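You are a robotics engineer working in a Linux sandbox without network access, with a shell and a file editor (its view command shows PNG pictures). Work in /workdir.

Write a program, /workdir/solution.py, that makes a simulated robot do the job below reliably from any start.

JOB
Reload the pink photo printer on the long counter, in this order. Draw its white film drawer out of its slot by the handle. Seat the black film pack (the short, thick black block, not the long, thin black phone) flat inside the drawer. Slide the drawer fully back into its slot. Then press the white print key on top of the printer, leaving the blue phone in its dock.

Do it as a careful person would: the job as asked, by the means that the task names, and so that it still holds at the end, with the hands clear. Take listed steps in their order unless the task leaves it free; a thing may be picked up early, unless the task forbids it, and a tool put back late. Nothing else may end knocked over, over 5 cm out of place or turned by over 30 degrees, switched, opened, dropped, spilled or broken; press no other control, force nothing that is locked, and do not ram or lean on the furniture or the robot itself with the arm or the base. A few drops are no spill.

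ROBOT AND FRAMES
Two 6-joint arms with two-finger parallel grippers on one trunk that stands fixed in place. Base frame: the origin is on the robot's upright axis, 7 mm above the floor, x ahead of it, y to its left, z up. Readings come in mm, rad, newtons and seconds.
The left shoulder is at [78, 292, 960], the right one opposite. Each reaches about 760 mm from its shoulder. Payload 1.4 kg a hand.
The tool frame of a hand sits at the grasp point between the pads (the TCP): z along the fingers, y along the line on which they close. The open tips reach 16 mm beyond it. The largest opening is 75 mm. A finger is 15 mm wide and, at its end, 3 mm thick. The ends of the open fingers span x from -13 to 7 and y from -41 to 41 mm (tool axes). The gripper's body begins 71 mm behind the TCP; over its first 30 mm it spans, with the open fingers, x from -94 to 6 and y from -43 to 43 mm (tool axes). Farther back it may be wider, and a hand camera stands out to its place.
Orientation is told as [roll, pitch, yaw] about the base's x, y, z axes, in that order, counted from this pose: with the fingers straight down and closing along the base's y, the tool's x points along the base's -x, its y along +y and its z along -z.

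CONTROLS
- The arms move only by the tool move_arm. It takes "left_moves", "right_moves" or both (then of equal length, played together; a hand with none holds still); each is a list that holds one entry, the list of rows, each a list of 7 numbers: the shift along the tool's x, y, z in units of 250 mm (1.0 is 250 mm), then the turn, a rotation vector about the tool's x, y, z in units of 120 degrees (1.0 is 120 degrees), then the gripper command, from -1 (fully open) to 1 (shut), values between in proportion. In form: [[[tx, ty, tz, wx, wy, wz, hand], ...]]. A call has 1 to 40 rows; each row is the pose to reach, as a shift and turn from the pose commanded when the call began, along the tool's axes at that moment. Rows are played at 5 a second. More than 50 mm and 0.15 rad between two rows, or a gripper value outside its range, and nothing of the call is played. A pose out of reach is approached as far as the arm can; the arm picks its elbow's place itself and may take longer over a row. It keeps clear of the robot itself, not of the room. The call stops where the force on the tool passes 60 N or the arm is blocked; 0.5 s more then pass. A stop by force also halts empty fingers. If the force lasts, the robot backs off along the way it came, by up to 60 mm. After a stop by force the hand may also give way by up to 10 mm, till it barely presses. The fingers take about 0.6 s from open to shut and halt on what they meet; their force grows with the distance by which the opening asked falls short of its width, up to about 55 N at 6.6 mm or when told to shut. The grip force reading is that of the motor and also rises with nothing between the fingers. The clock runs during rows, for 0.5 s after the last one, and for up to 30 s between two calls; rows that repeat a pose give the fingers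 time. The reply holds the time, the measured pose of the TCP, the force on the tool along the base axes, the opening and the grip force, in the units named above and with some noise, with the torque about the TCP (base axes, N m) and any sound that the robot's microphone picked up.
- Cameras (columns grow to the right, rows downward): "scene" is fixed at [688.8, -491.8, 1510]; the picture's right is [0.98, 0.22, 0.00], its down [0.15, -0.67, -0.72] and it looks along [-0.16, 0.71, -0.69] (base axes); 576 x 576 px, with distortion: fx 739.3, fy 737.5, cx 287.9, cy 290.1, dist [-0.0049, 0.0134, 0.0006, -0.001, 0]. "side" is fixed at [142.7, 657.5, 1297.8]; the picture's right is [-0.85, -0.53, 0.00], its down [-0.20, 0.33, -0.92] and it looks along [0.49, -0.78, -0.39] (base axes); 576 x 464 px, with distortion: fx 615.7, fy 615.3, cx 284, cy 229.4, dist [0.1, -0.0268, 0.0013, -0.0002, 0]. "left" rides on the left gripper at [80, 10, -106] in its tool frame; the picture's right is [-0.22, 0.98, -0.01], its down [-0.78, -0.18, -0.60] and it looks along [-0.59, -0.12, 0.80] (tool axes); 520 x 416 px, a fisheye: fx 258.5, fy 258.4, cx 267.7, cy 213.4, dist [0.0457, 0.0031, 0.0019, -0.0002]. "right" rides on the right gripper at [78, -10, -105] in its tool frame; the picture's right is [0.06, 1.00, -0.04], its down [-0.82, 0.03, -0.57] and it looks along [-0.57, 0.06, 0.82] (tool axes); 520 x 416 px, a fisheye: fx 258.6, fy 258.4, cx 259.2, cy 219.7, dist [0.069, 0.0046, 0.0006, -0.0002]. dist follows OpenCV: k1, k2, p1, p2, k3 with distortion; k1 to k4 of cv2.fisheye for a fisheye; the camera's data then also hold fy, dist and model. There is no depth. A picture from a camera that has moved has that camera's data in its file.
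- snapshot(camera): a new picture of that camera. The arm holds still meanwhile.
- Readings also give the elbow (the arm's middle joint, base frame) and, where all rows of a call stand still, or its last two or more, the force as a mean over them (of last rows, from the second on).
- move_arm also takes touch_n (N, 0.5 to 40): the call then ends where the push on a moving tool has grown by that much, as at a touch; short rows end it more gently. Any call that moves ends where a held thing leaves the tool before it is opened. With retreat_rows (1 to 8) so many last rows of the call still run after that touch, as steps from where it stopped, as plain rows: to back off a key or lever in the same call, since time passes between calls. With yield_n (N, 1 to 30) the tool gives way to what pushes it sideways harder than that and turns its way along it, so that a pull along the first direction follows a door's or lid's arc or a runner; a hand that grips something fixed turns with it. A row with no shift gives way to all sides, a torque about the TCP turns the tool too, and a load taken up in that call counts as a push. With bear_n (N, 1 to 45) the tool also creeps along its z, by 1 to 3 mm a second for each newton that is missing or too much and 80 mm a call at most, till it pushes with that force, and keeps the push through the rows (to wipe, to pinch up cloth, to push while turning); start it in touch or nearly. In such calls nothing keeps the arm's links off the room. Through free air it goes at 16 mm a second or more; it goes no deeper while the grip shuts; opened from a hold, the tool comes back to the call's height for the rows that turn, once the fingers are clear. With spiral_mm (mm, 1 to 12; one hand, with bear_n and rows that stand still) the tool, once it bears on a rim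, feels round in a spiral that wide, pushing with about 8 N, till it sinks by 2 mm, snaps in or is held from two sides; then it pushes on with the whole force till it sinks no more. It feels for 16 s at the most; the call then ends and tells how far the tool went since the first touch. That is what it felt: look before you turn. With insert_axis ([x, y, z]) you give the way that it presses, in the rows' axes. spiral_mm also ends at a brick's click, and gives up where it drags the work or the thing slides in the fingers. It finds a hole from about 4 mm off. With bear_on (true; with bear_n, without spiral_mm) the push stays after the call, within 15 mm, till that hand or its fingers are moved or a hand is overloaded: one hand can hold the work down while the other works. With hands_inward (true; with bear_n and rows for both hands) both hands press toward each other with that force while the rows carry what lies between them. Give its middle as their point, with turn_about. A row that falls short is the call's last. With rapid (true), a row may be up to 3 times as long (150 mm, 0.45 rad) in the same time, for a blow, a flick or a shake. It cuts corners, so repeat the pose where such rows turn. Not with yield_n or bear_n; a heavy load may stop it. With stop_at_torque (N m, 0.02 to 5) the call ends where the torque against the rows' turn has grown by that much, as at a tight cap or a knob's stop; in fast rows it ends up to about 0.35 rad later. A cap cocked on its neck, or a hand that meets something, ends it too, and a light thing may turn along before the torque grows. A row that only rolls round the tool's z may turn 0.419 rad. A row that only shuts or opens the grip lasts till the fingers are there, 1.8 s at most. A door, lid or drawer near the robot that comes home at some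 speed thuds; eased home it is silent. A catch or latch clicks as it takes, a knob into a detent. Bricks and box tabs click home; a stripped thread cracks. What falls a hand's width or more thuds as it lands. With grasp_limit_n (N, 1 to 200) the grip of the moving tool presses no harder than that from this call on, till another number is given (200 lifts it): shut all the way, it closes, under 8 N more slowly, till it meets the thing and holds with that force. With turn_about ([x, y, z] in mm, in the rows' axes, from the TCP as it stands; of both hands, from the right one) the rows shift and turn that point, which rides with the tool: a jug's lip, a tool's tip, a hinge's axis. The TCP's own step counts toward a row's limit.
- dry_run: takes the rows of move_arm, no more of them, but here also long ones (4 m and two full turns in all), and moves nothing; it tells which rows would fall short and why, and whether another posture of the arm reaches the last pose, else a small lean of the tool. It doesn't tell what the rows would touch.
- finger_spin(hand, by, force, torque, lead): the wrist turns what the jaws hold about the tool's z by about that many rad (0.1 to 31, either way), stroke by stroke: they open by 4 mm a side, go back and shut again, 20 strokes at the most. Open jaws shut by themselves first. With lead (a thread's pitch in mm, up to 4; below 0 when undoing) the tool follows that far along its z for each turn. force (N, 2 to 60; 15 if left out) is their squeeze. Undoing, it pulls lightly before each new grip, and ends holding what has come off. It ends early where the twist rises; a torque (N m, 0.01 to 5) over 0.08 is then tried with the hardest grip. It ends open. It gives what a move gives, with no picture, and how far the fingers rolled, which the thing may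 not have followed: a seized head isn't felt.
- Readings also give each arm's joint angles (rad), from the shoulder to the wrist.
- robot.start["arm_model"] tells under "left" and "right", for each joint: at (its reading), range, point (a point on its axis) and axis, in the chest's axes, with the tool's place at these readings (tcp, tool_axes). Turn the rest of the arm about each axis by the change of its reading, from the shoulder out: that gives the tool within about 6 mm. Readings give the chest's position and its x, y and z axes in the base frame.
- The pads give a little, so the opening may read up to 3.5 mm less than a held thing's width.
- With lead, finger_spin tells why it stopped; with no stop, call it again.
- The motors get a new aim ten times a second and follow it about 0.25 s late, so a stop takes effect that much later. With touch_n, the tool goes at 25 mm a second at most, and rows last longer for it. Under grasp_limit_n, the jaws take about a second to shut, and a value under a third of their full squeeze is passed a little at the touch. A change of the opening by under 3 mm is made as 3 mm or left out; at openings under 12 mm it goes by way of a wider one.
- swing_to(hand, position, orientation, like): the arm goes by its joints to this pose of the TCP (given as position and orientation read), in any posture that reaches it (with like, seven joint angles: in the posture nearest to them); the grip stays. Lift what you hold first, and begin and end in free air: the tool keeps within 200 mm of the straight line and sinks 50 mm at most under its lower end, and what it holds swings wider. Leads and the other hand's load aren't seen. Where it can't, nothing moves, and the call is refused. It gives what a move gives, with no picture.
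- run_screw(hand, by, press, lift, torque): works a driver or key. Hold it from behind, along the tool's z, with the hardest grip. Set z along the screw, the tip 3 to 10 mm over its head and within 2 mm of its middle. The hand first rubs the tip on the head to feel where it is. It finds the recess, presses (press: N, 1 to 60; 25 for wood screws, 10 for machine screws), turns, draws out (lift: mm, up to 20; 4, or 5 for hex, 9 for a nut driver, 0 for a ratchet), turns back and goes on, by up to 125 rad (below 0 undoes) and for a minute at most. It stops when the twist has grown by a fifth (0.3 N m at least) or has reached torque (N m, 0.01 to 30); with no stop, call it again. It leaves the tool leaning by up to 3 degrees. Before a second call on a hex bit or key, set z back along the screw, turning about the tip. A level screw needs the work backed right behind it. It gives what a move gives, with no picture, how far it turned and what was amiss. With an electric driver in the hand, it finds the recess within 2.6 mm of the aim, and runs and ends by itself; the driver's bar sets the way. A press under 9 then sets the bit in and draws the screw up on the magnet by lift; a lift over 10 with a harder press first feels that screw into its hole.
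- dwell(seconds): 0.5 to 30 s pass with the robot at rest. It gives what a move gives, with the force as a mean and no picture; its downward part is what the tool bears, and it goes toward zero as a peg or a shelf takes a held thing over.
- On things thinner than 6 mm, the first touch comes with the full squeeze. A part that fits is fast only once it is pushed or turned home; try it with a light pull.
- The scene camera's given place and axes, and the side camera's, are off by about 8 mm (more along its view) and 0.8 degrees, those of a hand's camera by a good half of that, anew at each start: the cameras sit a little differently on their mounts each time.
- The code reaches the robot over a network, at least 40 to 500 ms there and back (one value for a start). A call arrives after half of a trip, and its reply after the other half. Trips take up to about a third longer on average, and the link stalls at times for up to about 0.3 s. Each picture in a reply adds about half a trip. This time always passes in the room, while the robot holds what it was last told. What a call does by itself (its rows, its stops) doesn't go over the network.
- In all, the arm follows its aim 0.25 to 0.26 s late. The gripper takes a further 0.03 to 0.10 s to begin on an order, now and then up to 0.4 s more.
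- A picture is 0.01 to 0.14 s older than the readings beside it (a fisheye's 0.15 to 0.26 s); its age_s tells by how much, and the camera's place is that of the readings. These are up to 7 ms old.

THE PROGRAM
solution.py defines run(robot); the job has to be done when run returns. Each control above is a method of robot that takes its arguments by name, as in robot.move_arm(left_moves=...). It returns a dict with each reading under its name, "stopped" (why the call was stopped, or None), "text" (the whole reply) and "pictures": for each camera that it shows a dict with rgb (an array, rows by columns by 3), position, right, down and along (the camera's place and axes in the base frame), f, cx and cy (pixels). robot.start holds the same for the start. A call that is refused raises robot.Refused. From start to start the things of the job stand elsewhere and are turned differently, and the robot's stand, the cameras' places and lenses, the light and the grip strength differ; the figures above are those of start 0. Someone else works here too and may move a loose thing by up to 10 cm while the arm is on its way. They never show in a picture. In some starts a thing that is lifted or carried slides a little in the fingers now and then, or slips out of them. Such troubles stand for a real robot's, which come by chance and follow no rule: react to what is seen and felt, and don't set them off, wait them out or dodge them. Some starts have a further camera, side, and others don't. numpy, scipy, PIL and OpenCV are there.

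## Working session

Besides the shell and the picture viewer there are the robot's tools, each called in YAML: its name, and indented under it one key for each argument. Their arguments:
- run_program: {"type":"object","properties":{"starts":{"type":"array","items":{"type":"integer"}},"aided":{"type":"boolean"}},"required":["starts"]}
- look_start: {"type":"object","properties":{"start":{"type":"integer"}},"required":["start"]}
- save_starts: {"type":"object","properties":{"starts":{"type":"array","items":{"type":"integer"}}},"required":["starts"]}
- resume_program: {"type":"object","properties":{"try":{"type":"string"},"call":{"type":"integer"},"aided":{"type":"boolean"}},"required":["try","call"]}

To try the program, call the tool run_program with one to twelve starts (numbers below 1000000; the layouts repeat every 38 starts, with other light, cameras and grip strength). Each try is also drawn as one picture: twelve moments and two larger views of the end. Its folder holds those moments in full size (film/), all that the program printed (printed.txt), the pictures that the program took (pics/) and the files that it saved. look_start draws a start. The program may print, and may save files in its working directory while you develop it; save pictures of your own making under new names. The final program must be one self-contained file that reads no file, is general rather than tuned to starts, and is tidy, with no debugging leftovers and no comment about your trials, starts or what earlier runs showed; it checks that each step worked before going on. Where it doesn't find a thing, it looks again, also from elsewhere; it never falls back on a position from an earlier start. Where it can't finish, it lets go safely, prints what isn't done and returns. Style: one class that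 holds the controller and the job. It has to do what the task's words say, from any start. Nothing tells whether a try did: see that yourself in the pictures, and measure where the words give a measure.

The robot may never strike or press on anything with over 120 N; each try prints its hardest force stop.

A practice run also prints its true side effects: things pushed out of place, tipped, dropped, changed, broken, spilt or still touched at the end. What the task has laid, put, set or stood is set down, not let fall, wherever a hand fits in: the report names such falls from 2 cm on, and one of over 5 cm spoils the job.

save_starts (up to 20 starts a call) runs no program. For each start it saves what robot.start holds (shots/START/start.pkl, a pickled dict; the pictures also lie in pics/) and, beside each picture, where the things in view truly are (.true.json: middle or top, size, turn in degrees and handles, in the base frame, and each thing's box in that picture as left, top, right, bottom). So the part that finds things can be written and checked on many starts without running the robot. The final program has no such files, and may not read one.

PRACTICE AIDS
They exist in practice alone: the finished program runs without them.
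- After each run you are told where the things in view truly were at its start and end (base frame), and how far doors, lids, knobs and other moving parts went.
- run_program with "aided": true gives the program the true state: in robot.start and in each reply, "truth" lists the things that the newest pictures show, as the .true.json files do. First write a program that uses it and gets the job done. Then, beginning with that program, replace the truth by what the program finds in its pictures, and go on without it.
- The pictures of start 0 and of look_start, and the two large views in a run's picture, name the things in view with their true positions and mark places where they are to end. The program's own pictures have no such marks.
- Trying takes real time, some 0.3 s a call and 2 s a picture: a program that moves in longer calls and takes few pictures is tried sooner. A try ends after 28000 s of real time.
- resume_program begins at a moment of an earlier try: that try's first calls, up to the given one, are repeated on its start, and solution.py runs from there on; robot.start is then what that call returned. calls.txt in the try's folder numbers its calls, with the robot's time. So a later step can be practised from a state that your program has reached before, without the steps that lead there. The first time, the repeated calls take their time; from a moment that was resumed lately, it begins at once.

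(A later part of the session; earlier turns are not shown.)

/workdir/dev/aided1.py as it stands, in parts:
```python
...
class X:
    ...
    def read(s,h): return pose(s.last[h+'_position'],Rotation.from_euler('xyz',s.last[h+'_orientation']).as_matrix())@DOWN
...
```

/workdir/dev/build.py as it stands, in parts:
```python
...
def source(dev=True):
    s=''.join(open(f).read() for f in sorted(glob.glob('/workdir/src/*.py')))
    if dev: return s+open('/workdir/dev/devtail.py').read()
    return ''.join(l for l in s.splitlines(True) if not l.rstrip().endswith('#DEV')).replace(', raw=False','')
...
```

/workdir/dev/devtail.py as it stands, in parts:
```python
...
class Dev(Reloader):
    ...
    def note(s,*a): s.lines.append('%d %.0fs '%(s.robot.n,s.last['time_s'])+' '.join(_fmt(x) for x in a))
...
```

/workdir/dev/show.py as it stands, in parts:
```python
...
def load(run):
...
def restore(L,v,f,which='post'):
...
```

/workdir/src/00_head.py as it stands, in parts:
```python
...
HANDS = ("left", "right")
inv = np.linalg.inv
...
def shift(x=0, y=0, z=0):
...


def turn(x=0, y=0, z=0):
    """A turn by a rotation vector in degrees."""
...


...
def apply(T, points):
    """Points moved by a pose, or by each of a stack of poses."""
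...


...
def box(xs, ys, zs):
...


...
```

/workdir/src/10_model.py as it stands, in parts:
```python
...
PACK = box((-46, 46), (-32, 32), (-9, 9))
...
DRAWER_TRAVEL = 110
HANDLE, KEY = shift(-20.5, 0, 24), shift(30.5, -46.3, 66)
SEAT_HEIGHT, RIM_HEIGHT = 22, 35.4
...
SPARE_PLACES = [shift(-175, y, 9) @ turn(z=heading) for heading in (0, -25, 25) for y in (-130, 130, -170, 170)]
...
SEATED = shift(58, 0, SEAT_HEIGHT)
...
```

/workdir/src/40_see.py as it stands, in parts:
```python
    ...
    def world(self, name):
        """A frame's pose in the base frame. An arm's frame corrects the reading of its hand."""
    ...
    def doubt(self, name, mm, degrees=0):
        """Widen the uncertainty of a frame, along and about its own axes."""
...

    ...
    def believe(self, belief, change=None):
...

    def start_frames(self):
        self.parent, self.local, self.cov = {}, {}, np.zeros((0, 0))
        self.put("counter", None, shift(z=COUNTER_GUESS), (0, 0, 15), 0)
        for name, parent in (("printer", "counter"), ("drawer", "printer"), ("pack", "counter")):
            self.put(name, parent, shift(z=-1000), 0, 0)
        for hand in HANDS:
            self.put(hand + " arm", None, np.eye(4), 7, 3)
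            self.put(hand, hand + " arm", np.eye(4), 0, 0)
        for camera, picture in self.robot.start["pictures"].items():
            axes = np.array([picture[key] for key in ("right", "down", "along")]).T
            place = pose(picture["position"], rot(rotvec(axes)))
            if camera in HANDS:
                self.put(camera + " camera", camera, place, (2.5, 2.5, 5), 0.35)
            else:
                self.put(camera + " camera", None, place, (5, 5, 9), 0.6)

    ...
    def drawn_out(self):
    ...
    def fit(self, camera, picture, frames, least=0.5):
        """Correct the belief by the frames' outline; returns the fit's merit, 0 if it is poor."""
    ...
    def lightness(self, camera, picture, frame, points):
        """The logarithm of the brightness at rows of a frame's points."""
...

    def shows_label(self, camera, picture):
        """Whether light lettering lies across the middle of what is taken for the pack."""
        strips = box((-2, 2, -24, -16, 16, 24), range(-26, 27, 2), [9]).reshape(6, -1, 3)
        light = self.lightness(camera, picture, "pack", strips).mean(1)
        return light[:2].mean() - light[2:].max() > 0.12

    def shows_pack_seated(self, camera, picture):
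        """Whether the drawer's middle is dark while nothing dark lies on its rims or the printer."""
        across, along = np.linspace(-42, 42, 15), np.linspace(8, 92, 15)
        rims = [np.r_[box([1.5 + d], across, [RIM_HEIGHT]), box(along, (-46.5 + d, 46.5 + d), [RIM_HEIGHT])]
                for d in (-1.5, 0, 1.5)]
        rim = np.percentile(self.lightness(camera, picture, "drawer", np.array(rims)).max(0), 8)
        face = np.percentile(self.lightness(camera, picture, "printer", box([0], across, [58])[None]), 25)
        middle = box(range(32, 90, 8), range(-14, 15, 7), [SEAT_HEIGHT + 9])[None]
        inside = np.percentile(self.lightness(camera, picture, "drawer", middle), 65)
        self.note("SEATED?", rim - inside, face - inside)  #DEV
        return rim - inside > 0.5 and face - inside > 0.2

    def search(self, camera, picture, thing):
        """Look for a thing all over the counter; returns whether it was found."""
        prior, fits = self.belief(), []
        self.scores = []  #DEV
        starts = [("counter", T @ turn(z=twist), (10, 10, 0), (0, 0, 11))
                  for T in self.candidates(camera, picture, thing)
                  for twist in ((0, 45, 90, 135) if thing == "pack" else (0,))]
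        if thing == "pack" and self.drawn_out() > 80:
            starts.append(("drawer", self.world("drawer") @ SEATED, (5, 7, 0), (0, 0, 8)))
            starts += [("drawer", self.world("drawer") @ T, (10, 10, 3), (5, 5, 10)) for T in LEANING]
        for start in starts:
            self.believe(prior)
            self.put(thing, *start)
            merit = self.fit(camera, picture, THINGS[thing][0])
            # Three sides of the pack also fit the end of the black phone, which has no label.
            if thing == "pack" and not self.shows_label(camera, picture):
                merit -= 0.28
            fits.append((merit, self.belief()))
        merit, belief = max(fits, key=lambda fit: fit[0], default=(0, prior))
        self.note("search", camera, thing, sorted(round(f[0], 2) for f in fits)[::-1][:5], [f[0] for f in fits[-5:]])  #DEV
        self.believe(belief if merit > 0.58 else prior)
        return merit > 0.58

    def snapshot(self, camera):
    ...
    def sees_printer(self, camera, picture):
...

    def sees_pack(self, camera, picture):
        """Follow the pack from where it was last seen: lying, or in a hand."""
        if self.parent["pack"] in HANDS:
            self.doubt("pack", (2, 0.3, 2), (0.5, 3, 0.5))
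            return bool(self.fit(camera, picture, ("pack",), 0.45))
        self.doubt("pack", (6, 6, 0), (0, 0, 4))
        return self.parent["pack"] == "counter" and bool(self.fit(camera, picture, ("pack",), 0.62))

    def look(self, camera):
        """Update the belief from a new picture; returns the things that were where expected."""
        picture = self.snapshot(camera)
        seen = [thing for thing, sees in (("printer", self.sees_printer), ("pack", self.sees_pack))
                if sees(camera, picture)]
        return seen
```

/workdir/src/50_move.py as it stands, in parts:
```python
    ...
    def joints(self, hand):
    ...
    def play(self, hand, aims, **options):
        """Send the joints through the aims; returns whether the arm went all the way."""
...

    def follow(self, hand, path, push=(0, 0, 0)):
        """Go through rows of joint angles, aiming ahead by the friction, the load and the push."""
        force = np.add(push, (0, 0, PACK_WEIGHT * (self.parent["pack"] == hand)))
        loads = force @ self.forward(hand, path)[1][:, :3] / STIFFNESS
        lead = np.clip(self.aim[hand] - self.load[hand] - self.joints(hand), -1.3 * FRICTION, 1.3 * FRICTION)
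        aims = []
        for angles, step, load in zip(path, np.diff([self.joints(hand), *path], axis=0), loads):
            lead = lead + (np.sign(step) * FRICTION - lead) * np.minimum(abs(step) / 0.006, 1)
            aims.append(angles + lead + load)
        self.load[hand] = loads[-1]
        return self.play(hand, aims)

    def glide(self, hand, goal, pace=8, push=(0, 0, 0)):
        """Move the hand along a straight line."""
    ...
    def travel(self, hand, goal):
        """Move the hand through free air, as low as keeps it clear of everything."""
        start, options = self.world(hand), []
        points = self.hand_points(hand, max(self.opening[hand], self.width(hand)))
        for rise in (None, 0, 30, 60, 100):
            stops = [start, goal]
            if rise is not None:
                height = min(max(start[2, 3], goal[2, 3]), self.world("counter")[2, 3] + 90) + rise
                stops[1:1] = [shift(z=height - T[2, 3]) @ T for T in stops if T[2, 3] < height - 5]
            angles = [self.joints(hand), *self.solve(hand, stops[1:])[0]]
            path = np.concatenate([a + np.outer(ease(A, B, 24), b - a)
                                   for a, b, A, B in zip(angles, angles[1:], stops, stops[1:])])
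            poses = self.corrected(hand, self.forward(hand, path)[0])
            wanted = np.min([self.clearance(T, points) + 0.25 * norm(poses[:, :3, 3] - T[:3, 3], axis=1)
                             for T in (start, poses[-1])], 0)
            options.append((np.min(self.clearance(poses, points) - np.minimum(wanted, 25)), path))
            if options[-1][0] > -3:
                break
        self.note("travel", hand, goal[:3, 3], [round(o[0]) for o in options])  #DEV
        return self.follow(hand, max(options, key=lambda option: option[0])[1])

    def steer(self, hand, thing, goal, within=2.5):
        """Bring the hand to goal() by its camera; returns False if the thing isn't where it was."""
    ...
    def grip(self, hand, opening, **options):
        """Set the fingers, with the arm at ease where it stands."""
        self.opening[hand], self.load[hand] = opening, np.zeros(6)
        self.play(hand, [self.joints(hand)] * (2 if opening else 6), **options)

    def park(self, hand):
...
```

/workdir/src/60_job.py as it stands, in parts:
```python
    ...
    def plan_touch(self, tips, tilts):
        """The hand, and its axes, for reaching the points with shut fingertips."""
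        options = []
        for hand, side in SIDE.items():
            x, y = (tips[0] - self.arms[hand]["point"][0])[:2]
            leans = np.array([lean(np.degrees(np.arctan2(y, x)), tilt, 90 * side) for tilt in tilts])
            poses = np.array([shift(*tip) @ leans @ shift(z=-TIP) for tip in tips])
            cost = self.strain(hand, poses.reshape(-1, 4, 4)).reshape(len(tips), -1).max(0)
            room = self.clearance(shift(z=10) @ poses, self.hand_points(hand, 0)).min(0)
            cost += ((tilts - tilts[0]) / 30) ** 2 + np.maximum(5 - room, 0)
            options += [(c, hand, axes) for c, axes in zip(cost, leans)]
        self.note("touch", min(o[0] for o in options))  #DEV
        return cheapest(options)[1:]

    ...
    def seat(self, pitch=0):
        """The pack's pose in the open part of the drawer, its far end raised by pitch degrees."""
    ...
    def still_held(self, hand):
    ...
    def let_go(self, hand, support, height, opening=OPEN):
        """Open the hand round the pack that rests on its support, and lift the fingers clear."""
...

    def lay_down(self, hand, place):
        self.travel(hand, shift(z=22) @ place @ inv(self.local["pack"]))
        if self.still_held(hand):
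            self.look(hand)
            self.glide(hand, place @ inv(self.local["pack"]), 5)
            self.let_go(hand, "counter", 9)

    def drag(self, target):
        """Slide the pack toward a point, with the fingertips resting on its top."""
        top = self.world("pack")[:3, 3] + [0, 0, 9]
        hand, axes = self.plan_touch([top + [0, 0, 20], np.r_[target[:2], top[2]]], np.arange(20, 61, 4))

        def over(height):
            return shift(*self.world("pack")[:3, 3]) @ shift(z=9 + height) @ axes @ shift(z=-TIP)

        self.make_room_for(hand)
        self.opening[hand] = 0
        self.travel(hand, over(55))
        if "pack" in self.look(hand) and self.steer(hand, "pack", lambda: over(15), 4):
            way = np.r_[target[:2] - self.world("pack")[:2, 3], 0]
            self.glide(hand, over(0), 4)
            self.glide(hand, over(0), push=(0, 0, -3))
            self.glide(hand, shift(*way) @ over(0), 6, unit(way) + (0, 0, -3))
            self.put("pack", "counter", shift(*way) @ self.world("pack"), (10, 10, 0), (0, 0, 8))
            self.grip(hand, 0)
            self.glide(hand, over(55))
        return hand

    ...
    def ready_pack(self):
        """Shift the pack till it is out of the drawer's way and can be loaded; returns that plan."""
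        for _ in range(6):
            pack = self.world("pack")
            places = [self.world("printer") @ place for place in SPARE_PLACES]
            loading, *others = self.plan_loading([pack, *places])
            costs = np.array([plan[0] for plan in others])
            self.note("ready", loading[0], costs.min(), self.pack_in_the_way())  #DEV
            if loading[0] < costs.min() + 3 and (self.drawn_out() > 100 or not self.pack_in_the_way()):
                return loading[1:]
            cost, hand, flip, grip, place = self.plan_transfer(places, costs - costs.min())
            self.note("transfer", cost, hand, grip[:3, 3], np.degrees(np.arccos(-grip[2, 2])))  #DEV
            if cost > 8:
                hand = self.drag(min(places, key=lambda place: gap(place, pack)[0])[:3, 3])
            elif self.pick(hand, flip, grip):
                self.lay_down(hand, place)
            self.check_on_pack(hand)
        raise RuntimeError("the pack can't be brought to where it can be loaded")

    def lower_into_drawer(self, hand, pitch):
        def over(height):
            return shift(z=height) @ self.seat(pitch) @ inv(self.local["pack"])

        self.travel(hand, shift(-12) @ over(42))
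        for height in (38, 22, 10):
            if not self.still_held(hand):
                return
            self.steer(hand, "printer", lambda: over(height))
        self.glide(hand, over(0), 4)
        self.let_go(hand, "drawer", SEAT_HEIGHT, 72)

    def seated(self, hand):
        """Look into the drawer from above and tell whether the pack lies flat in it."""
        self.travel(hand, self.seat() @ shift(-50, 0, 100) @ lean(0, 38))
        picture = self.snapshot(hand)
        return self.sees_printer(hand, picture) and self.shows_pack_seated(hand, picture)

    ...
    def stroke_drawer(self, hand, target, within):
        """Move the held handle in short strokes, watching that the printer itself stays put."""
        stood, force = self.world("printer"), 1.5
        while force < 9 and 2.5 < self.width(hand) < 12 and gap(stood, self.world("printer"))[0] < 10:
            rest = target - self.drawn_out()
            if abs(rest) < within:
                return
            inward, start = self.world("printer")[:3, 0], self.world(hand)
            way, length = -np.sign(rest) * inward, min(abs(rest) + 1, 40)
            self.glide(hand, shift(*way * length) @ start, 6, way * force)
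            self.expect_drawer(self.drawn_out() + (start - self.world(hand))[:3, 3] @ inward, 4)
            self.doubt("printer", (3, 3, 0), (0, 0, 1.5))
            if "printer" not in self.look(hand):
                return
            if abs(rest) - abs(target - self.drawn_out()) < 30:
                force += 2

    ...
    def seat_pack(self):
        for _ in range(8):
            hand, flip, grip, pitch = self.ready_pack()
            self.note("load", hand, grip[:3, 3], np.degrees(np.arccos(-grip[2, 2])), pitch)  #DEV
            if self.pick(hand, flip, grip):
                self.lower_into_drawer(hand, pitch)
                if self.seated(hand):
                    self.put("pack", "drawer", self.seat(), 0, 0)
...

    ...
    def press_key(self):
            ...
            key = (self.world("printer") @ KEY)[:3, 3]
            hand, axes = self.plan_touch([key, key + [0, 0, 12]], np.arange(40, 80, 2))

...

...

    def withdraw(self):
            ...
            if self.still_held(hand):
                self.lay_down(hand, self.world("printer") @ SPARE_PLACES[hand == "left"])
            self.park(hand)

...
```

```bash
cd /workdir && python3 - <<'E'
import re
def sub(f,a,b,n=1):
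    s=open(f).read(); assert s.count(a)>=1,(f,a); open(f,'w').write(s.replace(a,b) if n==0 else s.replace(a,b,n))
S='src/40_see.py';M='src/50_move.py';J='src/60_job.py'
sub(S,'shift(z=-1000)','shift(z=5000)')
sub(S,'''        face = np.percentile(self.lightness(camera, picture, "printer", box([0], across, [58])[None]), 25)
''','''        top = np.percentile(self.lightness(camera, picture, "printer", box([6], across, [61.7])[None]), 25)
''')
sub(S,'''rim - inside, face - inside)  #DEV
        return rim - inside > 0.5 and face - inside > 0.2''','''rim - inside, top - inside)  #DEV
        return rim - inside > 0.45 and top - inside > 0.15''')
s=open(S).read();i=s.index('    def sees_pack');s=s[:i]+'''    def sees_pack(self, camera, picture):
        """Whether the pack still lies on the counter about where it was last seen."""
        if self.parent["pack"] != "counter":
            return False
        self.doubt("pack", (6, 6, 0), (0, 0, 4))
        return bool(self.fit(camera, picture, ("pack",), 0.62))

    def look(self, camera):
        """Update the belief from a new picture; returns the things that were where expected."""
        picture = self.snapshot(camera)
        return [thing for thing, sees in (("printer", self.sees_printer), ("pack", self.sees_pack))
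                if sees(camera, picture)]

    def check_hold(self, hand):
        """See how the pack sits between the fingers, in case it has slid."""
        picture = self.snapshot(hand)
        self.sees_printer(hand, picture)
        self.doubt("pack", (3, 0.3, 3), (0.5, 4, 0.5))
        self.fit(hand, picture, ("pack",), 0.6)
''';open(S,'w').write(s)
sub(M,'def follow(self, hand, path, push=(0, 0, 0)):','def follow(self, hand, path, push=(0, 0, 0), **options):')
sub(M,'return self.play(hand, aims)','return self.play(hand, aims, **options)')
sub(M,'''        """Set the fingers, with the arm at ease where it stands."""
        self.opening[hand], self.load[hand] = opening, np.zeros(6)
        self.play(hand, [self.joints(hand)] * (2 if opening else 6), **options)
''','''        """Set the fingers while the arm stands still and pushes on nothing."""
        self.opening[hand] = opening
        self.follow(hand, np.tile(self.joints(hand), (2 if opening else 6, 1)), **options)
''')
sub(M,'np.minimum(wanted, 25)','np.minimum(wanted, margin)')
sub(M,'''        for rise in (None, 0, 30, 60, 100):''','''        margin = 16 if self.parent["pack"] == hand else 25
        for rise in (None, 0, 12, 30, 60, 100):''')
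s=open(J).read();i=s.index('    def lower_into_drawer');j=s.index('    def seated')
s=s[:i]+'''    def lower_into_drawer(self, hand, grip, pitch):
        def over(height):
            return self.holding_over(self.seat(pitch), grip, height)

        self.travel(hand, over(40))
        if self.still_held(hand):
            self.check_hold(hand)
        for height in (36, 22, 10):
            if not self.still_held(hand):
                return
            self.steer(hand, "printer", lambda: over(height))
        self.glide(hand, over(0), 4)
        self.let_go(hand, "drawer", SEAT_HEIGHT, 72)

'''+s[j:]
i=s.index('    def lay_down');j=s.index('    def drag')
s=s[:i]+'''    def holding_over(self, place, grip, height):
        """The hand's pose that has the pack at a height over its place, however it sits in the grip."""
        goal = place @ grip
        wanted, held = apply(place, PACK), apply(goal @ self.local["pack"], PACK)
        return shift(*(wanted - held).mean(0)[:2], wanted[:, 2].min() - held[:, 2].min() + height) @ goal

    def lay_down(self, hand, place, grip):
        self.travel(hand, self.holding_over(place, grip, 22))
        if self.still_held(hand):
            self.check_hold(hand)
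            self.glide(hand, self.holding_over(place, grip, 0), 5)
            self.let_go(hand, "counter", 9)

'''+s[j:]
open(J,'w').write(s)
sub(J,'self.lay_down(hand, place)','self.lay_down(hand, place, grip)')
sub(J,'self.lay_down(hand, self.world("printer") @ SPARE_PLACES[hand == "left"])','self.lay_down(hand, self.world("printer") @ SPARE_PLACES[hand == "left"], inv(self.local["pack"]))')
sub(J,'self.lower_into_drawer(hand, pitch)','self.lower_into_drawer(hand, grip, pitch)')
sub(J,'shift(*way * length) @ start, 6, way * force)','shift(*way * length) @ start, 6 if abs(rest) > 45 else 2.5, way * force)')
sub(J,'np.arange(40, 80, 2))','np.arange(40, 75, 2))')
sub(J,'''            cost += ((tilts - tilts[0]) / 30) ** 2 + np.maximum(5 - room, 0)
''','''            # Fingers that lie too flat touch with their backs before their tips.
            cost += ((tilts - tilts[0]) / 30) ** 2 + np.maximum((tilts - 62) / 4, 0) ** 2 + np.maximum(5 - room, 0)
''')
sub('src/10_model.py','shift(30.5, -46.3, 66)','shift(29, -46.3, 66)')
E
grep -n "still_held" -A4 src/60_job.py | sed -n 1,14p
cd dev && cat > tseat.py <<'E'
from show import *
for run in sorted(glob.glob('/workdir/runs/00[89]*')):
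    L,v=load(run.split('/')[-1]);out=[]
    for f in L['fits']:
        if f['frames'][0]=='printer' and f['key'][1] in HANDS and f['merit']:
            v.last=f['last'];v.believe(f['post'])
            if v.drawn_out()>100 and v.parent['pack'] not in HANDS:
                p=restore(L,v,f);v.lines=[];v.shows_pack_seated(f['key'][1],p)
                c=(inv(v.world('drawer'))@v.world(f['key'][1]+' camera'))[:3,3]
                if c[2]>75: out.append('%d %s z%d %s'%(f['key'][0],v.parent['pack'][0],c[2],v.lines[-1].split('?')[1]))
    print(run[-11:],' | '.join(out))
E
python3 tseat.py
```

```text
162:        return self.still_held(hand)
163-
164:    def still_held(self, hand):
165-        if self.parent["pack"] == hand and not self.holds_pack(hand):
166-            self.put("pack", "counter", self.lying(self.world("pack"), 9), (10, 10, 0), (0, 0, 8))
167-        return self.parent["pack"] == hand
168-
--
188:        if self.still_held(hand):
189-            self.check_hold(hand)
190-            self.glide(hand, self.holding_over(place, grip, 0), 5)
191-            self.let_go(hand, "counter", 9)
192-
--
/008_start0 45 c z81  0.17 0.16 | 48 c z101  0.22 0.12 | 50 c z94  -0.35 -0.62 | 74 d z82  0.64 0.67 | 75 d z82  0.64 0.68 | 79 d z244  0.94 0.91 | 83 d z249  0.47 0.75 | 87 d z240  0.87 0.84 | 91 d z233  0.50 0.73 | 95 d z253  0.73 0.84 | 99 d z261  0.31 0.77
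008_start14 15 c z83  0.02 -0.01 | 18 c z102  0.02 -0.03 | 20 c z91  -0.13 0.09 | 60 d z247  0.91 0.84 | 64 d z250  0.55 0.82 | 68 d z243  0.92 0.86 | 72 d z241  0.68 0.82 | 76 d z260  0.88 0.83 | 80 d z270  0.52 0.80
/009_start1 36 c z90  0.34 0.38 | 39 c z112  0.17 0.21 | 41 c z116  0.32 0.37 | 43 c z78  -0.14 0.26 | 45 c z79  0.00 0.27 | 78 d z144  1.1 1.1 | 80 d z149  0.99 1.1 | 82 d z108  0.90 1.1
/009_start2 38 c z91  -0.07 0.05 | 41 c z111  -0.08 0.02 | 43 c z96  0.16 0.16 | 65 d z158  1.1 1.1 | 67 d z149  0.94 1.2 | 69 d z108  0.93 1.2
/009_start3 41 c z94  0.34 0.39 | 44 c z113  0.22 0.24 | 46 c z118  -0.61 -0.59 | 49 c z79  -0.65 -0.63 | 51 c z81  -0.62 -0.58 | 56 c z78  -0.20 0.35 | 58 c z110  -0.47 -0.57 | 64 c z79  -0.62 -0.59 | 66 c z80  -0.61 -0.58 | 94 d z158  0.72 0.63 | 96 d z153  0.64 0.68 | 101 d z119  0.56 0.66
/009_start4 44 c z86  0.03 0.18 | 46 c z90  0.20 0.23 | 47 c z90  0.19 0.24 | 48 c z90  0.18 0.23 | 51 c z89  -2.5 0.25 | 92 d z108  0.95 1.0 | 95 d z129  1.1 1.2 | 97 d z87  0.96 1.1 | 99 d z87  0.93 1.1
/009_start5 32 c z85  0.29 0.39 | 35 c z107  0.35 0.41 | 37 c z89  -0.08 0.24 | 66 d z141  0.70 0.63 | 67 d z141  0.71 0.64 | 68 d z141  0.70 0.63 | 70 d z99  0.52 0.48 | 71 d z99  0.52 0.48 | 72 d z99  0.52 0.49 | 74 d z187  0.55 0.99 | 75 d z187  0.56 0.99 | 76 d z187  0.56 0.99 | 79 d z121  0.73 0.59 | 80 d z121  0.73 0.58 | 81 d z121  0.73 0.59 | 84 d z121  0.68 0.60 | 85 d z121  0.73 0.61 | 86 d z121  0.72 0.60 | 88 d z103  0.62 0.53 | 89 d z103  0.62 0.54 | 90 d z103  0.61 0.54 | 92 d z113  0.58 0.50 | 93 d z113  0.59 0.51 | 94 d z113  0.59 0.51 | 96 d z103  0.60 0.50 | 97 d z103  0.60 0.50 | 98 d z103  0.59 0.50 | 101 d z120  0.69 0.61 | 102 d z120  0.69 0.61 | 103 d z120  0.70 0.62 | 106 d z108  0.59 0.53 | 107 d z108  0.60 0.53 | 108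 d z108  0.60 0.53
/009_start6 36 c z86  0.21 0.21 | 38 c z92  0.05 -0.53 | 78 d z110  0.89 0.88 | 80 d z121  1.1 1.1 | 82 d z82  0.80 0.97
```

```bash
cd /workdir && python3 - <<'E'
S='src/40_see.py'
s=open(S).read();i=s.index('    def shows_label');j=s.index('    def search')
s=s[:i]+'''    def shows_label(self, camera, picture, frame, places):
        """Whether light lettering lies across the pack's middle, were it at one of the places."""
        strips = apply(np.array(places), box((-2, 2, -24, -16, 16, 24), range(-26, 27, 2), [9]))
        light = self.lightness(camera, picture, frame, strips).reshape(len(places), 6, -1).mean(2)
        if frame == "drawer": self.note("LABEL?", np.max(light[:, :2].mean(1) - light[:, 2:].max(1)))  #DEV
        return np.max(light[:, :2].mean(1) - light[:, 2:].max(1)) > 0.12

    def shows_pack_seated(self, camera, picture):
        """Whether the pack is inside the drawer and covers neither its rims nor the printer's top."""
        across, along = np.linspace(-42, 42, 15), np.linspace(8, 92, 15)
        rims = [np.r_[box([1.5 + d], across, [RIM_HEIGHT]), box(along, (-46.5 + d, 46.5 + d), [RIM_HEIGHT])]
                for d in (-1.5, 0, 1.5)]
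        rim = np.percentile(self.lightness(camera, picture, "drawer", np.array(rims)).max(0), 8)
        top = np.percentile(self.lightness(camera, picture, "printer", box([6], across, [61.7])[None]), 25)
        middle = box(range(32, 90, 8), range(-14, 15, 7), [SEAT_HEIGHT + 9])[None]
        inside = np.percentile(self.lightness(camera, picture, "drawer", middle), 65)
        places = [SEATED @ shift(x) @ turn(z=twist) for x in range(-10, 11, 2) for twist in range(-16, 17, 4)]
        self.note("SEATED?", rim - inside, top - inside)  #DEV
        present = self.shows_label(camera, picture, "drawer", places) or rim - inside > 0.6
        return present and rim - inside > 0.25 and top - inside > 0.15

'''+s[j:]
s=s.replace('not self.shows_label(camera, picture):','not self.shows_label(camera, picture, "pack", [shift()]):')
open(S,'w').write(s)
E
cd dev; sed -i "s/v.lines\[-1\].split('?')\[1\]/v.lines[-1].split('?')[1]/; s/'%d %s z%d %s'%(f\['key'\]\[0\],v.parent\['pack'\]\[0\],c\[2\],/'%s%s'%(v.parent['pack'][0],/" tseat.py; python3 tseat.py | cut -c1-260
```

```text
/008_start0 c -0.19 | c -0.20 | c -0.18 | d 0.35 | d 0.35 | d 0.52 | d 0.48 | d 0.46 | d 0.46 | d 0.56 | d 0.50
008_start14 c -0.10 | c -0.09 | c -0.13 | d 0.63 | d 0.54 | d 0.57 | d 0.57 | d 0.56 | d 0.53
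/009_start1 c -0.13 | c -0.10 | c -0.27 | c -0.07 | c -0.08 | d 0.58 | d 0.63 | d 0.57
/009_start2 c -0.01 | c -0.00 | c -0.16 | d 0.66 | d 0.80 | d 0.74
/009_start3 c -0.17 | c -0.17 | c -0.30 | c 0.07 | c 0.07 | c -0.08 | c -0.17 | c 0.08 | c 0.07 | d 0.35 | d 0.40 | d 0.39
/009_start4 c -0.11 | c -0.09 | c -0.09 | c -0.10 | c -0.12 | d 0.68 | d 0.81 | d 0.75 | d 0.77
/009_start5 c -0.32 | c -0.39 | c -0.04 | d 0.46 | d 0.46 | d 0.46 | d 0.40 | d 0.40 | d 0.40 | d 0.72 | d 0.71 | d 0.71 | d 0.45 | d 0.45 | d 0.45 | d 0.46 | d 0.46 | d 0.46 | d 0.42 | d 0.42 | d 0.42 | d 0.42 | d 0.43 | d 0.42 | d 0.39 | d 0.39 | d 0.39 | d 
/009_start6 c -0.18 | c -0.09 | d 0.58 | d 0.77 | d 0.72
```

```bash
cd /workdir && cat > dev/ed.py <<'E'
S='/workdir/src/40_see.py';M='/workdir/src/50_move.py';J='/workdir/src/60_job.py';C='/workdir/src/10_model.py';H='/workdir/src/00_head.py';D='/workdir/dev/devtail.py'
def sub(f,a,b):
    s=open(f).read(); assert s.count(a)==1,(f,a,s.count(a)); open(f,'w').write(s.replace(a,b))
def between(f,a,b,new):
    s=open(f).read();i=s.index(a);j=s.index(b,i+1) if b else len(s);open(f,'w').write(s[:i]+new+s[j:])
E
cd dev && python3 - <<'E'
from ed import *
between(S,'    def shows_label','    def shows_pack_seated','''    def lettering(self, camera, picture, frame, places):
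        """How well the label stands out from the pack's top, were the pack at one of the places."""
        strips = apply(np.array(places), box((-2, 2, -24, -16, 16, 24), range(-26, 27, 2), [9]))
        light = self.lightness(camera, picture, frame, strips).reshape(len(places), 6, -1).mean(2)
        return np.max(light[:, :2].mean(1) - light[:, 2:].max(1))

''')
sub(S,'''        self.note("SEATED?", rim - inside, top - inside)  #DEV
        present = self.shows_label(camera, picture, "drawer", places) or''','''        self.note("SEATED?", rim - inside, top - inside, self.lettering(camera, picture, "drawer", places))  #DEV
        present = self.lettering(camera, picture, "drawer", places) > 0.2 or''')
sub(S,'not self.shows_label(camera, picture, "pack", [shift()]):','self.lettering(camera, picture, "pack", [shift()]) < 0.12:')
E
cd .. && python3 dev/build.py && python3 -c "import ast;ast.parse(open('solution.py').read())"
```

```text
(no output)
```

run_program:
  starts: [4,7,8,9,10,11,12,13]

```text
start 4: the program ran to its end; ended at 192 s after 117 calls; force stops 0; side effects: none; picture: runs/010_start4/film.png
truly, at the start (base frame, mm): film drawer middle [794.0, 38.0, 822.0], slid to 0.0 (shut 0.0, open 110.0); film pack middle [562.0, -168.0, 814.0], turned -12.0 degrees; photo printer print key middle [773.0, -9.0, 868.0], slid to -0.0 (shut 0.0, open 3.0); trip form middle [585.0, 448.0, 805.0], its own corners [[650.0, 559.0, 805.0], [502.0, 546.0, 805.0], [521.0, 337.0, 805.0], [668.0, 350.0, 805.0]], 100% lying open
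truly, at the end (base frame, mm): film drawer middle [795.0, 39.0, 822.0], slid to 0.5 (shut 0.0, open 110.0); film pack middle [797.0, 40.0, 827.0], turned -88.0 degrees; film drawer top [799.0, 39.0, 818.0], turned -88.0 degrees; photo printer print key middle [774.0, -8.0, 868.0], slid to -0.0 (shut 0.0, open 3.0); trip form middle [585.0, 448.0, 805.0], its own corners [[650.0, 559.0, 805.0], [502.0, 546.0, 805.0], [521.0, 337.0, 805.0], [668.0, 350.0, 805.0]], 100% lying open; mobile phone middle [614.0, -383.0, 809.0], turned 85.0 degrees; card pouch middle [605.0, -559.0, 805.0], turned 135.0 degrees; card pouch middle [622.0, -672.0, 805.0], turned 77.0 degrees; paper stack middle [592.0, 709.0, 811.0], turned -2.0 degrees
truly, parts that move: film drawer slides from 0 (shut) to 110 (open) mm: 0 at the start, 0 to 110 on the way, 0.5 at the end; photo printer print key slides from 0 (shut) to 3 (open) mm: -0 at the start, -0 to 1.3 on the way, -0 at the end; second counter top drawer slides from 0 (shut) to 448 (open) mm: 42.9 at the start, 42.9 to 42.9 on the way, 42.9 at the end; printer bed slides from -50 (shut) to 65 (open) mm: 0 at the start, 0 to 0 on the way, 0 at the end; printer gantry slides from 0 (shut) to 66 (open) mm: 0.1 at the start, 0.1 to 0.1 on the way, 0.1 at the end
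Done: find the printer and the pack
Done: draw out the drawer
Done: seat the film pack
Done: shut the drawer
Done: press the print key
calls 117 pics 38 cpu 9 P [745.7 36.1 805.4 2.4] out 0.94 K drawer [57.0 0.00 22.0] [-0.00 -0.00 -0.00]

start 7: the program ran to its end; ended at 119 s after 81 calls; force stops 0; side effects: none; picture: runs/010_start7/film.png
truly, at the start (base frame, mm): film drawer middle [786.0, -53.0, 812.0], slid to 0.0 (shut 0.0, open 110.0); film pack middle [561.0, -222.0, 804.0], turned 148.0 degrees; film drawer top [790.0, -54.0, 808.0], turned -97.0 degrees; photo printer print key middle [758.0, -96.0, 858.0], slid to -0.0 (shut 0.0, open 3.0); mobile phone middle [538.0, -441.0, 799.0], turned 111.0 degrees
truly, at the end (base frame, mm): film drawer middle [786.0, -53.0, 812.0], slid to 1.0 (shut 0.0, open 110.0); film pack middle [788.0, -54.0, 817.0], turned 82.0 degrees; film drawer top [790.0, -54.0, 808.0], turned -97.0 degrees; photo printer print key middle [758.0, -96.0, 858.0], slid to -0.0 (shut 0.0, open 3.0); mobile phone middle [538.0, -441.0, 799.0], turned 111.0 degrees; card pouch middle [502.0, -565.0, 795.0], turned 84.0 degrees; trip form middle [648.0, 385.0, 795.0], its own corners [[730.0, 484.0, 795.0], [582.0, 496.0, 795.0], [566.0, 286.0, 795.0], [714.0, 275.0, 795.0]], 100% lying open; card pouch middle [488.0, -694.0, 795.0], turned 84.0 degrees
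truly, parts that move: film drawer slides from 0 (shut) to 110 (open) mm: 0 at the start, 0 to 110 on the way, 1 at the end; photo printer print key slides from 0 (shut) to 3 (open) mm: -0 at the start, -0 to 3 on the way, -0 at the end; second counter top drawer slides from 0 (shut) to 448 (open) mm: 0 at the start, 0 to 0 on the way, 0 at the end; printer bed slides from -50 (shut) to 65 (open) mm: 0 at the start, 0 to 0 on the way, 0 at the end; print head slides from -65 (shut) to 80 (open) mm: 0 at the start, 0 to 0 on the way, 0 at the end; printer gantry slides from 0 (shut) to 66 (open) mm: 0.1 at the start, 0.1 to 0.1 on the way, 0.1 at the end; filament printer switch slides from 0 (shut) to 12 (open) mm: 0 at the start, 0 to 0 on the way, 0 at the end
Done: find the printer and the pack
Done: draw out the drawer
Done: seat the film pack
Done: shut the drawer
Done: press the print key
calls 81 pics 32 cpu 8 P [740.1 -52.0 798.9 -7.7] out 0.77 K drawer [57.5 -0.00 22.0] [-0.00 -0.00 -0.00]

start 8: the program ran to its end; ended at 189 s after 149 calls; force stops 0; side effects: photo printer was pushed out of place; picture: runs/010_start8/film.png
truly, at the start (base frame, mm): film drawer middle [784.0, 101.0, 823.0], slid to 0.0 (shut 0.0, open 110.0); film pack middle [543.0, -156.0, 815.0], turned 76.0 degrees; photo printer print key middle [764.0, 54.0, 869.0], slid to -0.0 (shut 0.0, open 3.0); mobile phone middle [615.0, -335.0, 810.0], turned 96.0 degrees; card pouch middle [603.0, -455.0, 806.0], turned 95.0 degrees; card pouch middle [614.0, -584.0, 806.0], turned 95.0 degrees
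truly, at the end (base frame, mm): film drawer middle [821.0, 107.0, 823.0], slid to 75.7 (shut 0.0, open 110.0); film pack middle [818.0, 110.0, 828.0], turned 103.0 degrees; film drawer top [824.0, 108.0, 819.0], turned -76.0 degrees; photo printer print key middle [883.0, 75.0, 869.0], slid to -0.0 (shut 0.0, open 3.0); trip form middle [564.0, 505.0, 806.0], its own corners [[625.0, 618.0, 806.0], [478.0, 601.0, 806.0], [502.0, 392.0, 806.0], [649.0, 409.0, 806.0]], 100% lying open; card pouch middle [603.0, -455.0, 806.0], turned 95.0 degrees; mobile phone middle [615.0, -335.0, 810.0], turned 96.0 degrees; card pouch middle [614.0, -584.0, 806.0], turned 95.0 degrees
truly, parts that move: film drawer slides from 0 (shut) to 110 (open) mm: 0 at the start, 0 to 108.2 on the way, 75.7 at the end; photo printer print key slides from 0 (shut) to 3 (open) mm: -0 at the start, -0 to -0 on the way, -0 at the end; printer bed slides from -50 (shut) to 65 (open) mm: 0 at the start, 0 to 0 on the way, 0 at the end; second counter top drawer slides from 0 (shut) to 448 (open) mm: 0 at the start, 0 to 0 on the way, 0 at the end
Done: find the printer and the pack
Done: draw out the drawer
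Done: seat the film pack
Not done: shut the drawer, press the print key (the drawer stays 35 mm out)
calls 149 pics 50 cpu 12 P [797.1 99.8 805.9 9.3] out 34.8 K drawer [56.0 -0.00 22.0] [0.00 0.00 0.00]

start 9: the program ran to its end; ended at 168 s after 99 calls; force stops 0; side effects: none; picture: runs/010_start9/film.png
truly, at the start (base frame, mm): film drawer middle [774.0, 106.0, 817.0], slid to 0.0 (shut 0.0, open 110.0); film pack middle [661.0, -94.0, 809.0], turned -71.0 degrees; photo printer print key middle [753.0, 59.0, 864.0], slid to -0.0 (shut 0.0, open 3.0); mobile phone middle [595.0, -316.0, 805.0], turned 71.0 degrees; card pouch middle [583.0, -446.0, 801.0], turned 94.0 degrees; card pouch middle [591.0, -576.0, 801.0], turned 94.0 degrees; filament printer switch middle [752.0, -551.0, 851.0], slid to 0.0 (shut 0.0, open 12.0); printer bed middle [837.0, -375.0, 860.0], slid to 0.0 (shut -50.0, open 65.0)
truly, at the end (base frame, mm): film drawer middle [774.0, 107.0, 817.0], slid to 0.8 (shut 0.0, open 110.0); film pack middle [774.0, 108.0, 822.0], turned -87.0 degrees; photo printer print key middle [754.0, 60.0, 864.0], slid to -0.0 (shut 0.0, open 3.0); trip form middle [562.0, 514.0, 800.0], its own corners [[625.0, 626.0, 800.0], [478.0, 612.0, 800.0], [498.0, 403.0, 800.0], [645.0, 417.0, 801.0]], 100% lying open; card pouch middle [583.0, -446.0, 801.0], turned 94.0 degrees; mobile phone middle [595.0, -316.0, 805.0], turned 71.0 degrees; card pouch middle [591.0, -576.0, 801.0], turned 94.0 degrees
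truly, parts that move: film drawer slides from 0 (shut) to 110 (open) mm: 0 at the start, 0 to 108.7 on the way, 0.8 at the end; photo printer print key slides from 0 (shut) to 3 (open) mm: -0 at the start, -0 to 3 on the way, -0 at the end; filament printer switch slides from 0 (shut) to 12 (open) mm: 0 at the start, 0 to 0 on the way, 0 at the end; printer bed slides from -50 (shut) to 65 (open) mm: 0 at the start, 0 to 0 on the way, 0 at the end; second counter top drawer slides from 0 (shut) to 448 (open) mm: 0 at the start, 0 to 0 on the way, 0 at the end; print head slides from -65 (shut) to 80 (open) mm: 0 at the start, 0 to 0 on the way, 0 at the end; printer gantry slides from 0 (shut) to 66 (open) mm: 0.1 at the start, 0.1 to 0.1 on the way, 0.1 at the end
Done: find the printer and the pack
Done: draw out the drawer
Done: seat the film pack
Done: shut the drawer
Done: press the print key
calls 99 pics 37 cpu 11 P [722.5 100.9 799.1 3.0] out 1.1 K drawer [56.4 0.00 22.0] [-0.00 0.00 0.00]

start 10: the program ran to its end; ended at 126 s after 76 calls; force stops 0; side effects: none; picture: runs/010_start10/film.png
truly, at the start (base frame, mm): film drawer middle [774.0, 21.0, 808.0], slid to 0.0 (shut 0.0, open 110.0); film pack middle [493.0, -7.0, 800.0], turned -94.0 degrees; photo printer print key middle [747.0, -24.0, 854.0], slid to -0.0 (shut 0.0, open 3.0)
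truly, at the end (base frame, mm): film drawer middle [774.0, 21.0, 808.0], slid to 1.3 (shut 0.0, open 110.0); film pack middle [773.0, 24.0, 813.0], turned -94.0 degrees; photo printer print key middle [748.0, -23.0, 854.0], slid to -0.0 (shut 0.0, open 3.0); mobile phone middle [544.0, -382.0, 795.0], turned 47.0 degrees; card pouch middle [551.0, -537.0, 791.0], turned 56.0 degrees; trip form middle [612.0, 451.0, 791.0], its own corners [[689.0, 554.0, 791.0], [541.0, 558.0, 791.0], [536.0, 348.0, 791.0], [684.0, 344.0, 791.0]], 100% lying open; card pouch middle [510.0, -635.0, 792.0], turned 87.0 degrees
truly, parts that move: film drawer slides from 0 (shut) to 110 (open) mm: 0 at the start, 0 to 108 on the way, 1.3 at the end; photo printer print key slides from 0 (shut) to 3 (open) mm: -0 at the start, -0 to 3 on the way, -0 at the end; second counter top drawer slides from 0 (shut) to 448 (open) mm: 67.2 at the start, 67.2 to 67.2 on the way, 67.2 at the end; printer bed slides from -50 (shut) to 65 (open) mm: 0 at the start, 0 to 0 on the way, 0 at the end; filament printer switch slides from 0 (shut) to 12 (open) mm: 0 at the start, 0 to 0 on the way, 0 at the end; printer gantry slides from 0 (shut) to 66 (open) mm: 0.1 at the start, 0.1 to 0.1 on the way, 0.1 at the end; print head slides from -65 (shut) to 80 (open) mm: 0 at the start, 0 to 0 on the way, 0 at the end
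Done: find the printer and the pack
Done: draw out the drawer
Done: seat the film pack
Done: shut the drawer
Done: press the print key
calls 76 pics 28 cpu 7 P [722.5 19.5 796.0 -4.5] out 1.4 K drawer [56.2 -0.00 22.0] [-0.00 0.00 -0.00]

start 11: the program ran to its end; ended at 119 s after 73 calls; force stops 0; side effects: none; picture: runs/010_start11/film.png
truly, at the start (base frame, mm): film drawer middle [779.0, 62.0, 813.0], slid to 0.0 (shut 0.0, open 110.0); film pack middle [607.0, -133.0, 805.0], turned -149.0 degrees; film drawer top [783.0, 62.0, 809.0], turned -91.0 degrees; photo printer print key middle [755.0, 17.0, 859.0], slid to -0.0 (shut 0.0, open 3.0)
truly, at the end (base frame, mm): film drawer middle [780.0, 62.0, 813.0], slid to 0.6 (shut 0.0, open 110.0); film pack middle [781.0, 65.0, 818.0], turned -91.0 degrees; film drawer top [784.0, 62.0, 809.0], turned -92.0 degrees; photo printer print key middle [756.0, 17.0, 859.0], slid to -0.0 (shut 0.0, open 3.0); card pouch middle [549.0, -475.0, 796.0], turned 89.0 degrees; mobile phone middle [572.0, -346.0, 800.0], turned 58.0 degrees; trip form middle [597.0, 484.0, 796.0], its own corners [[668.0, 591.0, 796.0], [520.0, 587.0, 796.0], [525.0, 377.0, 796.0], [673.0, 381.0, 796.0]], 100% lying open; card pouch middle [548.0, -605.0, 796.0], turned 89.0 degrees; filament printer switch middle [711.0, -592.0, 847.0], slid to 0.0 (shut 0.0, open 12.0)
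truly, parts that move: film drawer slides from 0 (shut) to 110 (open) mm: 0 at the start, 0 to 110 on the way, 0.6 at the end; photo printer print key slides from 0 (shut) to 3 (open) mm: -0 at the start, -0 to 3 on the way, -0 at the end; printer bed slides from -50 (shut) to 65 (open) mm: 0 at the start, 0 to 0 on the way, 0 at the end; filament printer switch slides from 0 (shut) to 12 (open) mm: 0 at the start, 0 to 0 on the way, 0 at the end; second counter top drawer slides from 0 (shut) to 448 (open) mm: 0 at the start, 0 to 0 on the way, 0 at the end; print head slides from -65 (shut) to 80 (open) mm: 0 at the start, 0 to 0 on the way, 0 at the end; printer gantry slides from 0 (shut) to 66 (open) mm: 0.1 at the start, 0.1 to 0.1 on the way, 0.1 at the end; second counter middle drawer slides from 0 (shut) to 448 (open) mm: 61.6 at the start, 61.6 to 61.6 on the way, 61.6 at the end
Done: find the printer and the pack
Done: draw out the drawer
Done: seat the film pack
Done: shut the drawer
Done: press the print key
calls 73 pics 29 cpu 6 P [728.1 68.1 797.1 -1.5] out 0.64 K drawer [57.0 -0.00 22.0] [-0.00 -0.00 -0.00]

start 12: the program ran to its end; ended at 155 s after 88 calls; force stops 0; side effects: none; picture: runs/010_start12/film.png
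truly, at the start (base frame, mm): film drawer middle [783.0, -37.0, 813.0], slid to 0.0 (shut 0.0, open 110.0); film pack middle [550.0, 22.0, 805.0], turned 158.0 degrees; film drawer top [786.0, -37.0, 809.0], turned -97.0 degrees; photo printer print key middle [754.0, -80.0, 860.0], slid to -0.0 (shut 0.0, open 3.0); mobile phone middle [537.0, -445.0, 801.0], turned 99.0 degrees
truly, at the end (base frame, mm): film drawer middle [783.0, -37.0, 813.0], slid to 0.7 (shut 0.0, open 110.0); film pack middle [785.0, -37.0, 818.0], turned 83.0 degrees; film drawer top [787.0, -37.0, 809.0], turned -97.0 degrees; photo printer print key middle [755.0, -80.0, 860.0], slid to -0.0 (shut 0.0, open 3.0); mobile phone middle [537.0, -445.0, 801.0], turned 99.0 degrees; card pouch middle [503.0, -550.0, 797.0], turned 84.0 degrees; trip form middle [641.0, 401.0, 796.0], its own corners [[722.0, 500.0, 796.0], [574.0, 510.0, 796.0], [560.0, 301.0, 796.0], [707.0, 291.0, 797.0]], 100% lying open; card pouch middle [489.0, -679.0, 797.0], turned 84.0 degrees
truly, parts that move: film drawer slides from 0 (shut) to 110 (open) mm: 0 at the start, 0 to 109.8 on the way, 0.7 at the end; photo printer print key slides from 0 (shut) to 3 (open) mm: -0 at the start, -0 to 3 on the way, -0 at the end; second counter top drawer slides from 0 (shut) to 448 (open) mm: 0 at the start, 0 to 0 on the way, 0 at the end; printer bed slides from -50 (shut) to 65 (open) mm: 0 at the start, 0 to 0 on the way, 0 at the end; printer gantry slides from 0 (shut) to 66 (open) mm: 0.1 at the start, 0.1 to 0.1 on the way, 0.1 at the end
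Done: find the printer and the pack
Done: draw out the drawer
Done: seat the film pack
Done: shut the drawer
Done: press the print key
calls 88 pics 32 cpu 9 P [730.0 -38.1 799.3 -6.9] out 0.35 K drawer [57.1 -0.00 22.0] [-0.00 -0.00 0.00]

start 13: the program ran to its end; ended at 187 s after 118 calls; force stops 0; side effects: photo printer was pushed out of place; picture: runs/010_start13/film.png
truly, at the start (base frame, mm): film drawer middle [767.0, 88.0, 817.0], slid to 0.0 (shut 0.0, open 110.0); film pack middle [590.0, -108.0, 808.0], turned -109.0 degrees; photo printer print key middle [747.0, 40.0, 863.0], slid to -0.0 (shut 0.0, open 3.0)
truly, at the end (base frame, mm): film drawer middle [798.0, 56.0, 817.0], slid to 106.6 (shut 0.0, open 110.0); film pack middle [800.0, 57.0, 821.0], turned -92.0 degrees; film drawer top [802.0, 55.0, 812.0], turned -92.0 degrees; photo printer print key middle [880.0, 6.0, 863.0], slid to -0.0 (shut 0.0, open 3.0); trip form middle [541.0, 489.0, 800.0], its own corners [[601.0, 602.0, 800.0], [455.0, 583.0, 800.0], [482.0, 375.0, 800.0], [628.0, 394.0, 800.0]], 100% lying open; card pouch middle [593.0, -471.0, 800.0], turned 95.0 degrees; mobile phone middle [612.0, -349.0, 804.0], turned 95.0 degrees; card pouch middle [605.0, -600.0, 800.0], turned 95.0 degrees; paper stack middle [537.0, 749.0, 805.0], turned 0.0 degrees; laminator switch middle [811.0, 559.0, 877.0], slid to 0.0 (shut 0.0, open 12.0)
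truly, parts that move: film drawer slides from 0 (shut) to 110 (open) mm: 0 at the start, 0 to 106.8 on the way, 106.6 at the end; photo printer print key slides from 0 (shut) to 3 (open) mm: -0 at the start, -0 to -0 on the way, -0 at the end; printer bed slides from -50 (shut) to 65 (open) mm: 0 at the start, 0 to 0 on the way, 0 at the end; second counter top drawer slides from 0 (shut) to 448 (open) mm: 0 at the start, 0 to 0 on the way, 0 at the end; laminator switch slides from 0 (shut) to 12 (open) mm: 0 at the start, 0 to 0 on the way, 0 at the end
Done: find the printer and the pack
Done: draw out the drawer
Done: seat the film pack
Not done: shut the drawer, press the print key (the drawer stays 104 mm out)
calls 118 pics 45 cpu 12 P [758.9 69.0 797.5 -3.0] out 104.1 K drawer [55.4 0.00 22.0] [0.00 -0.00 -0.00]
```

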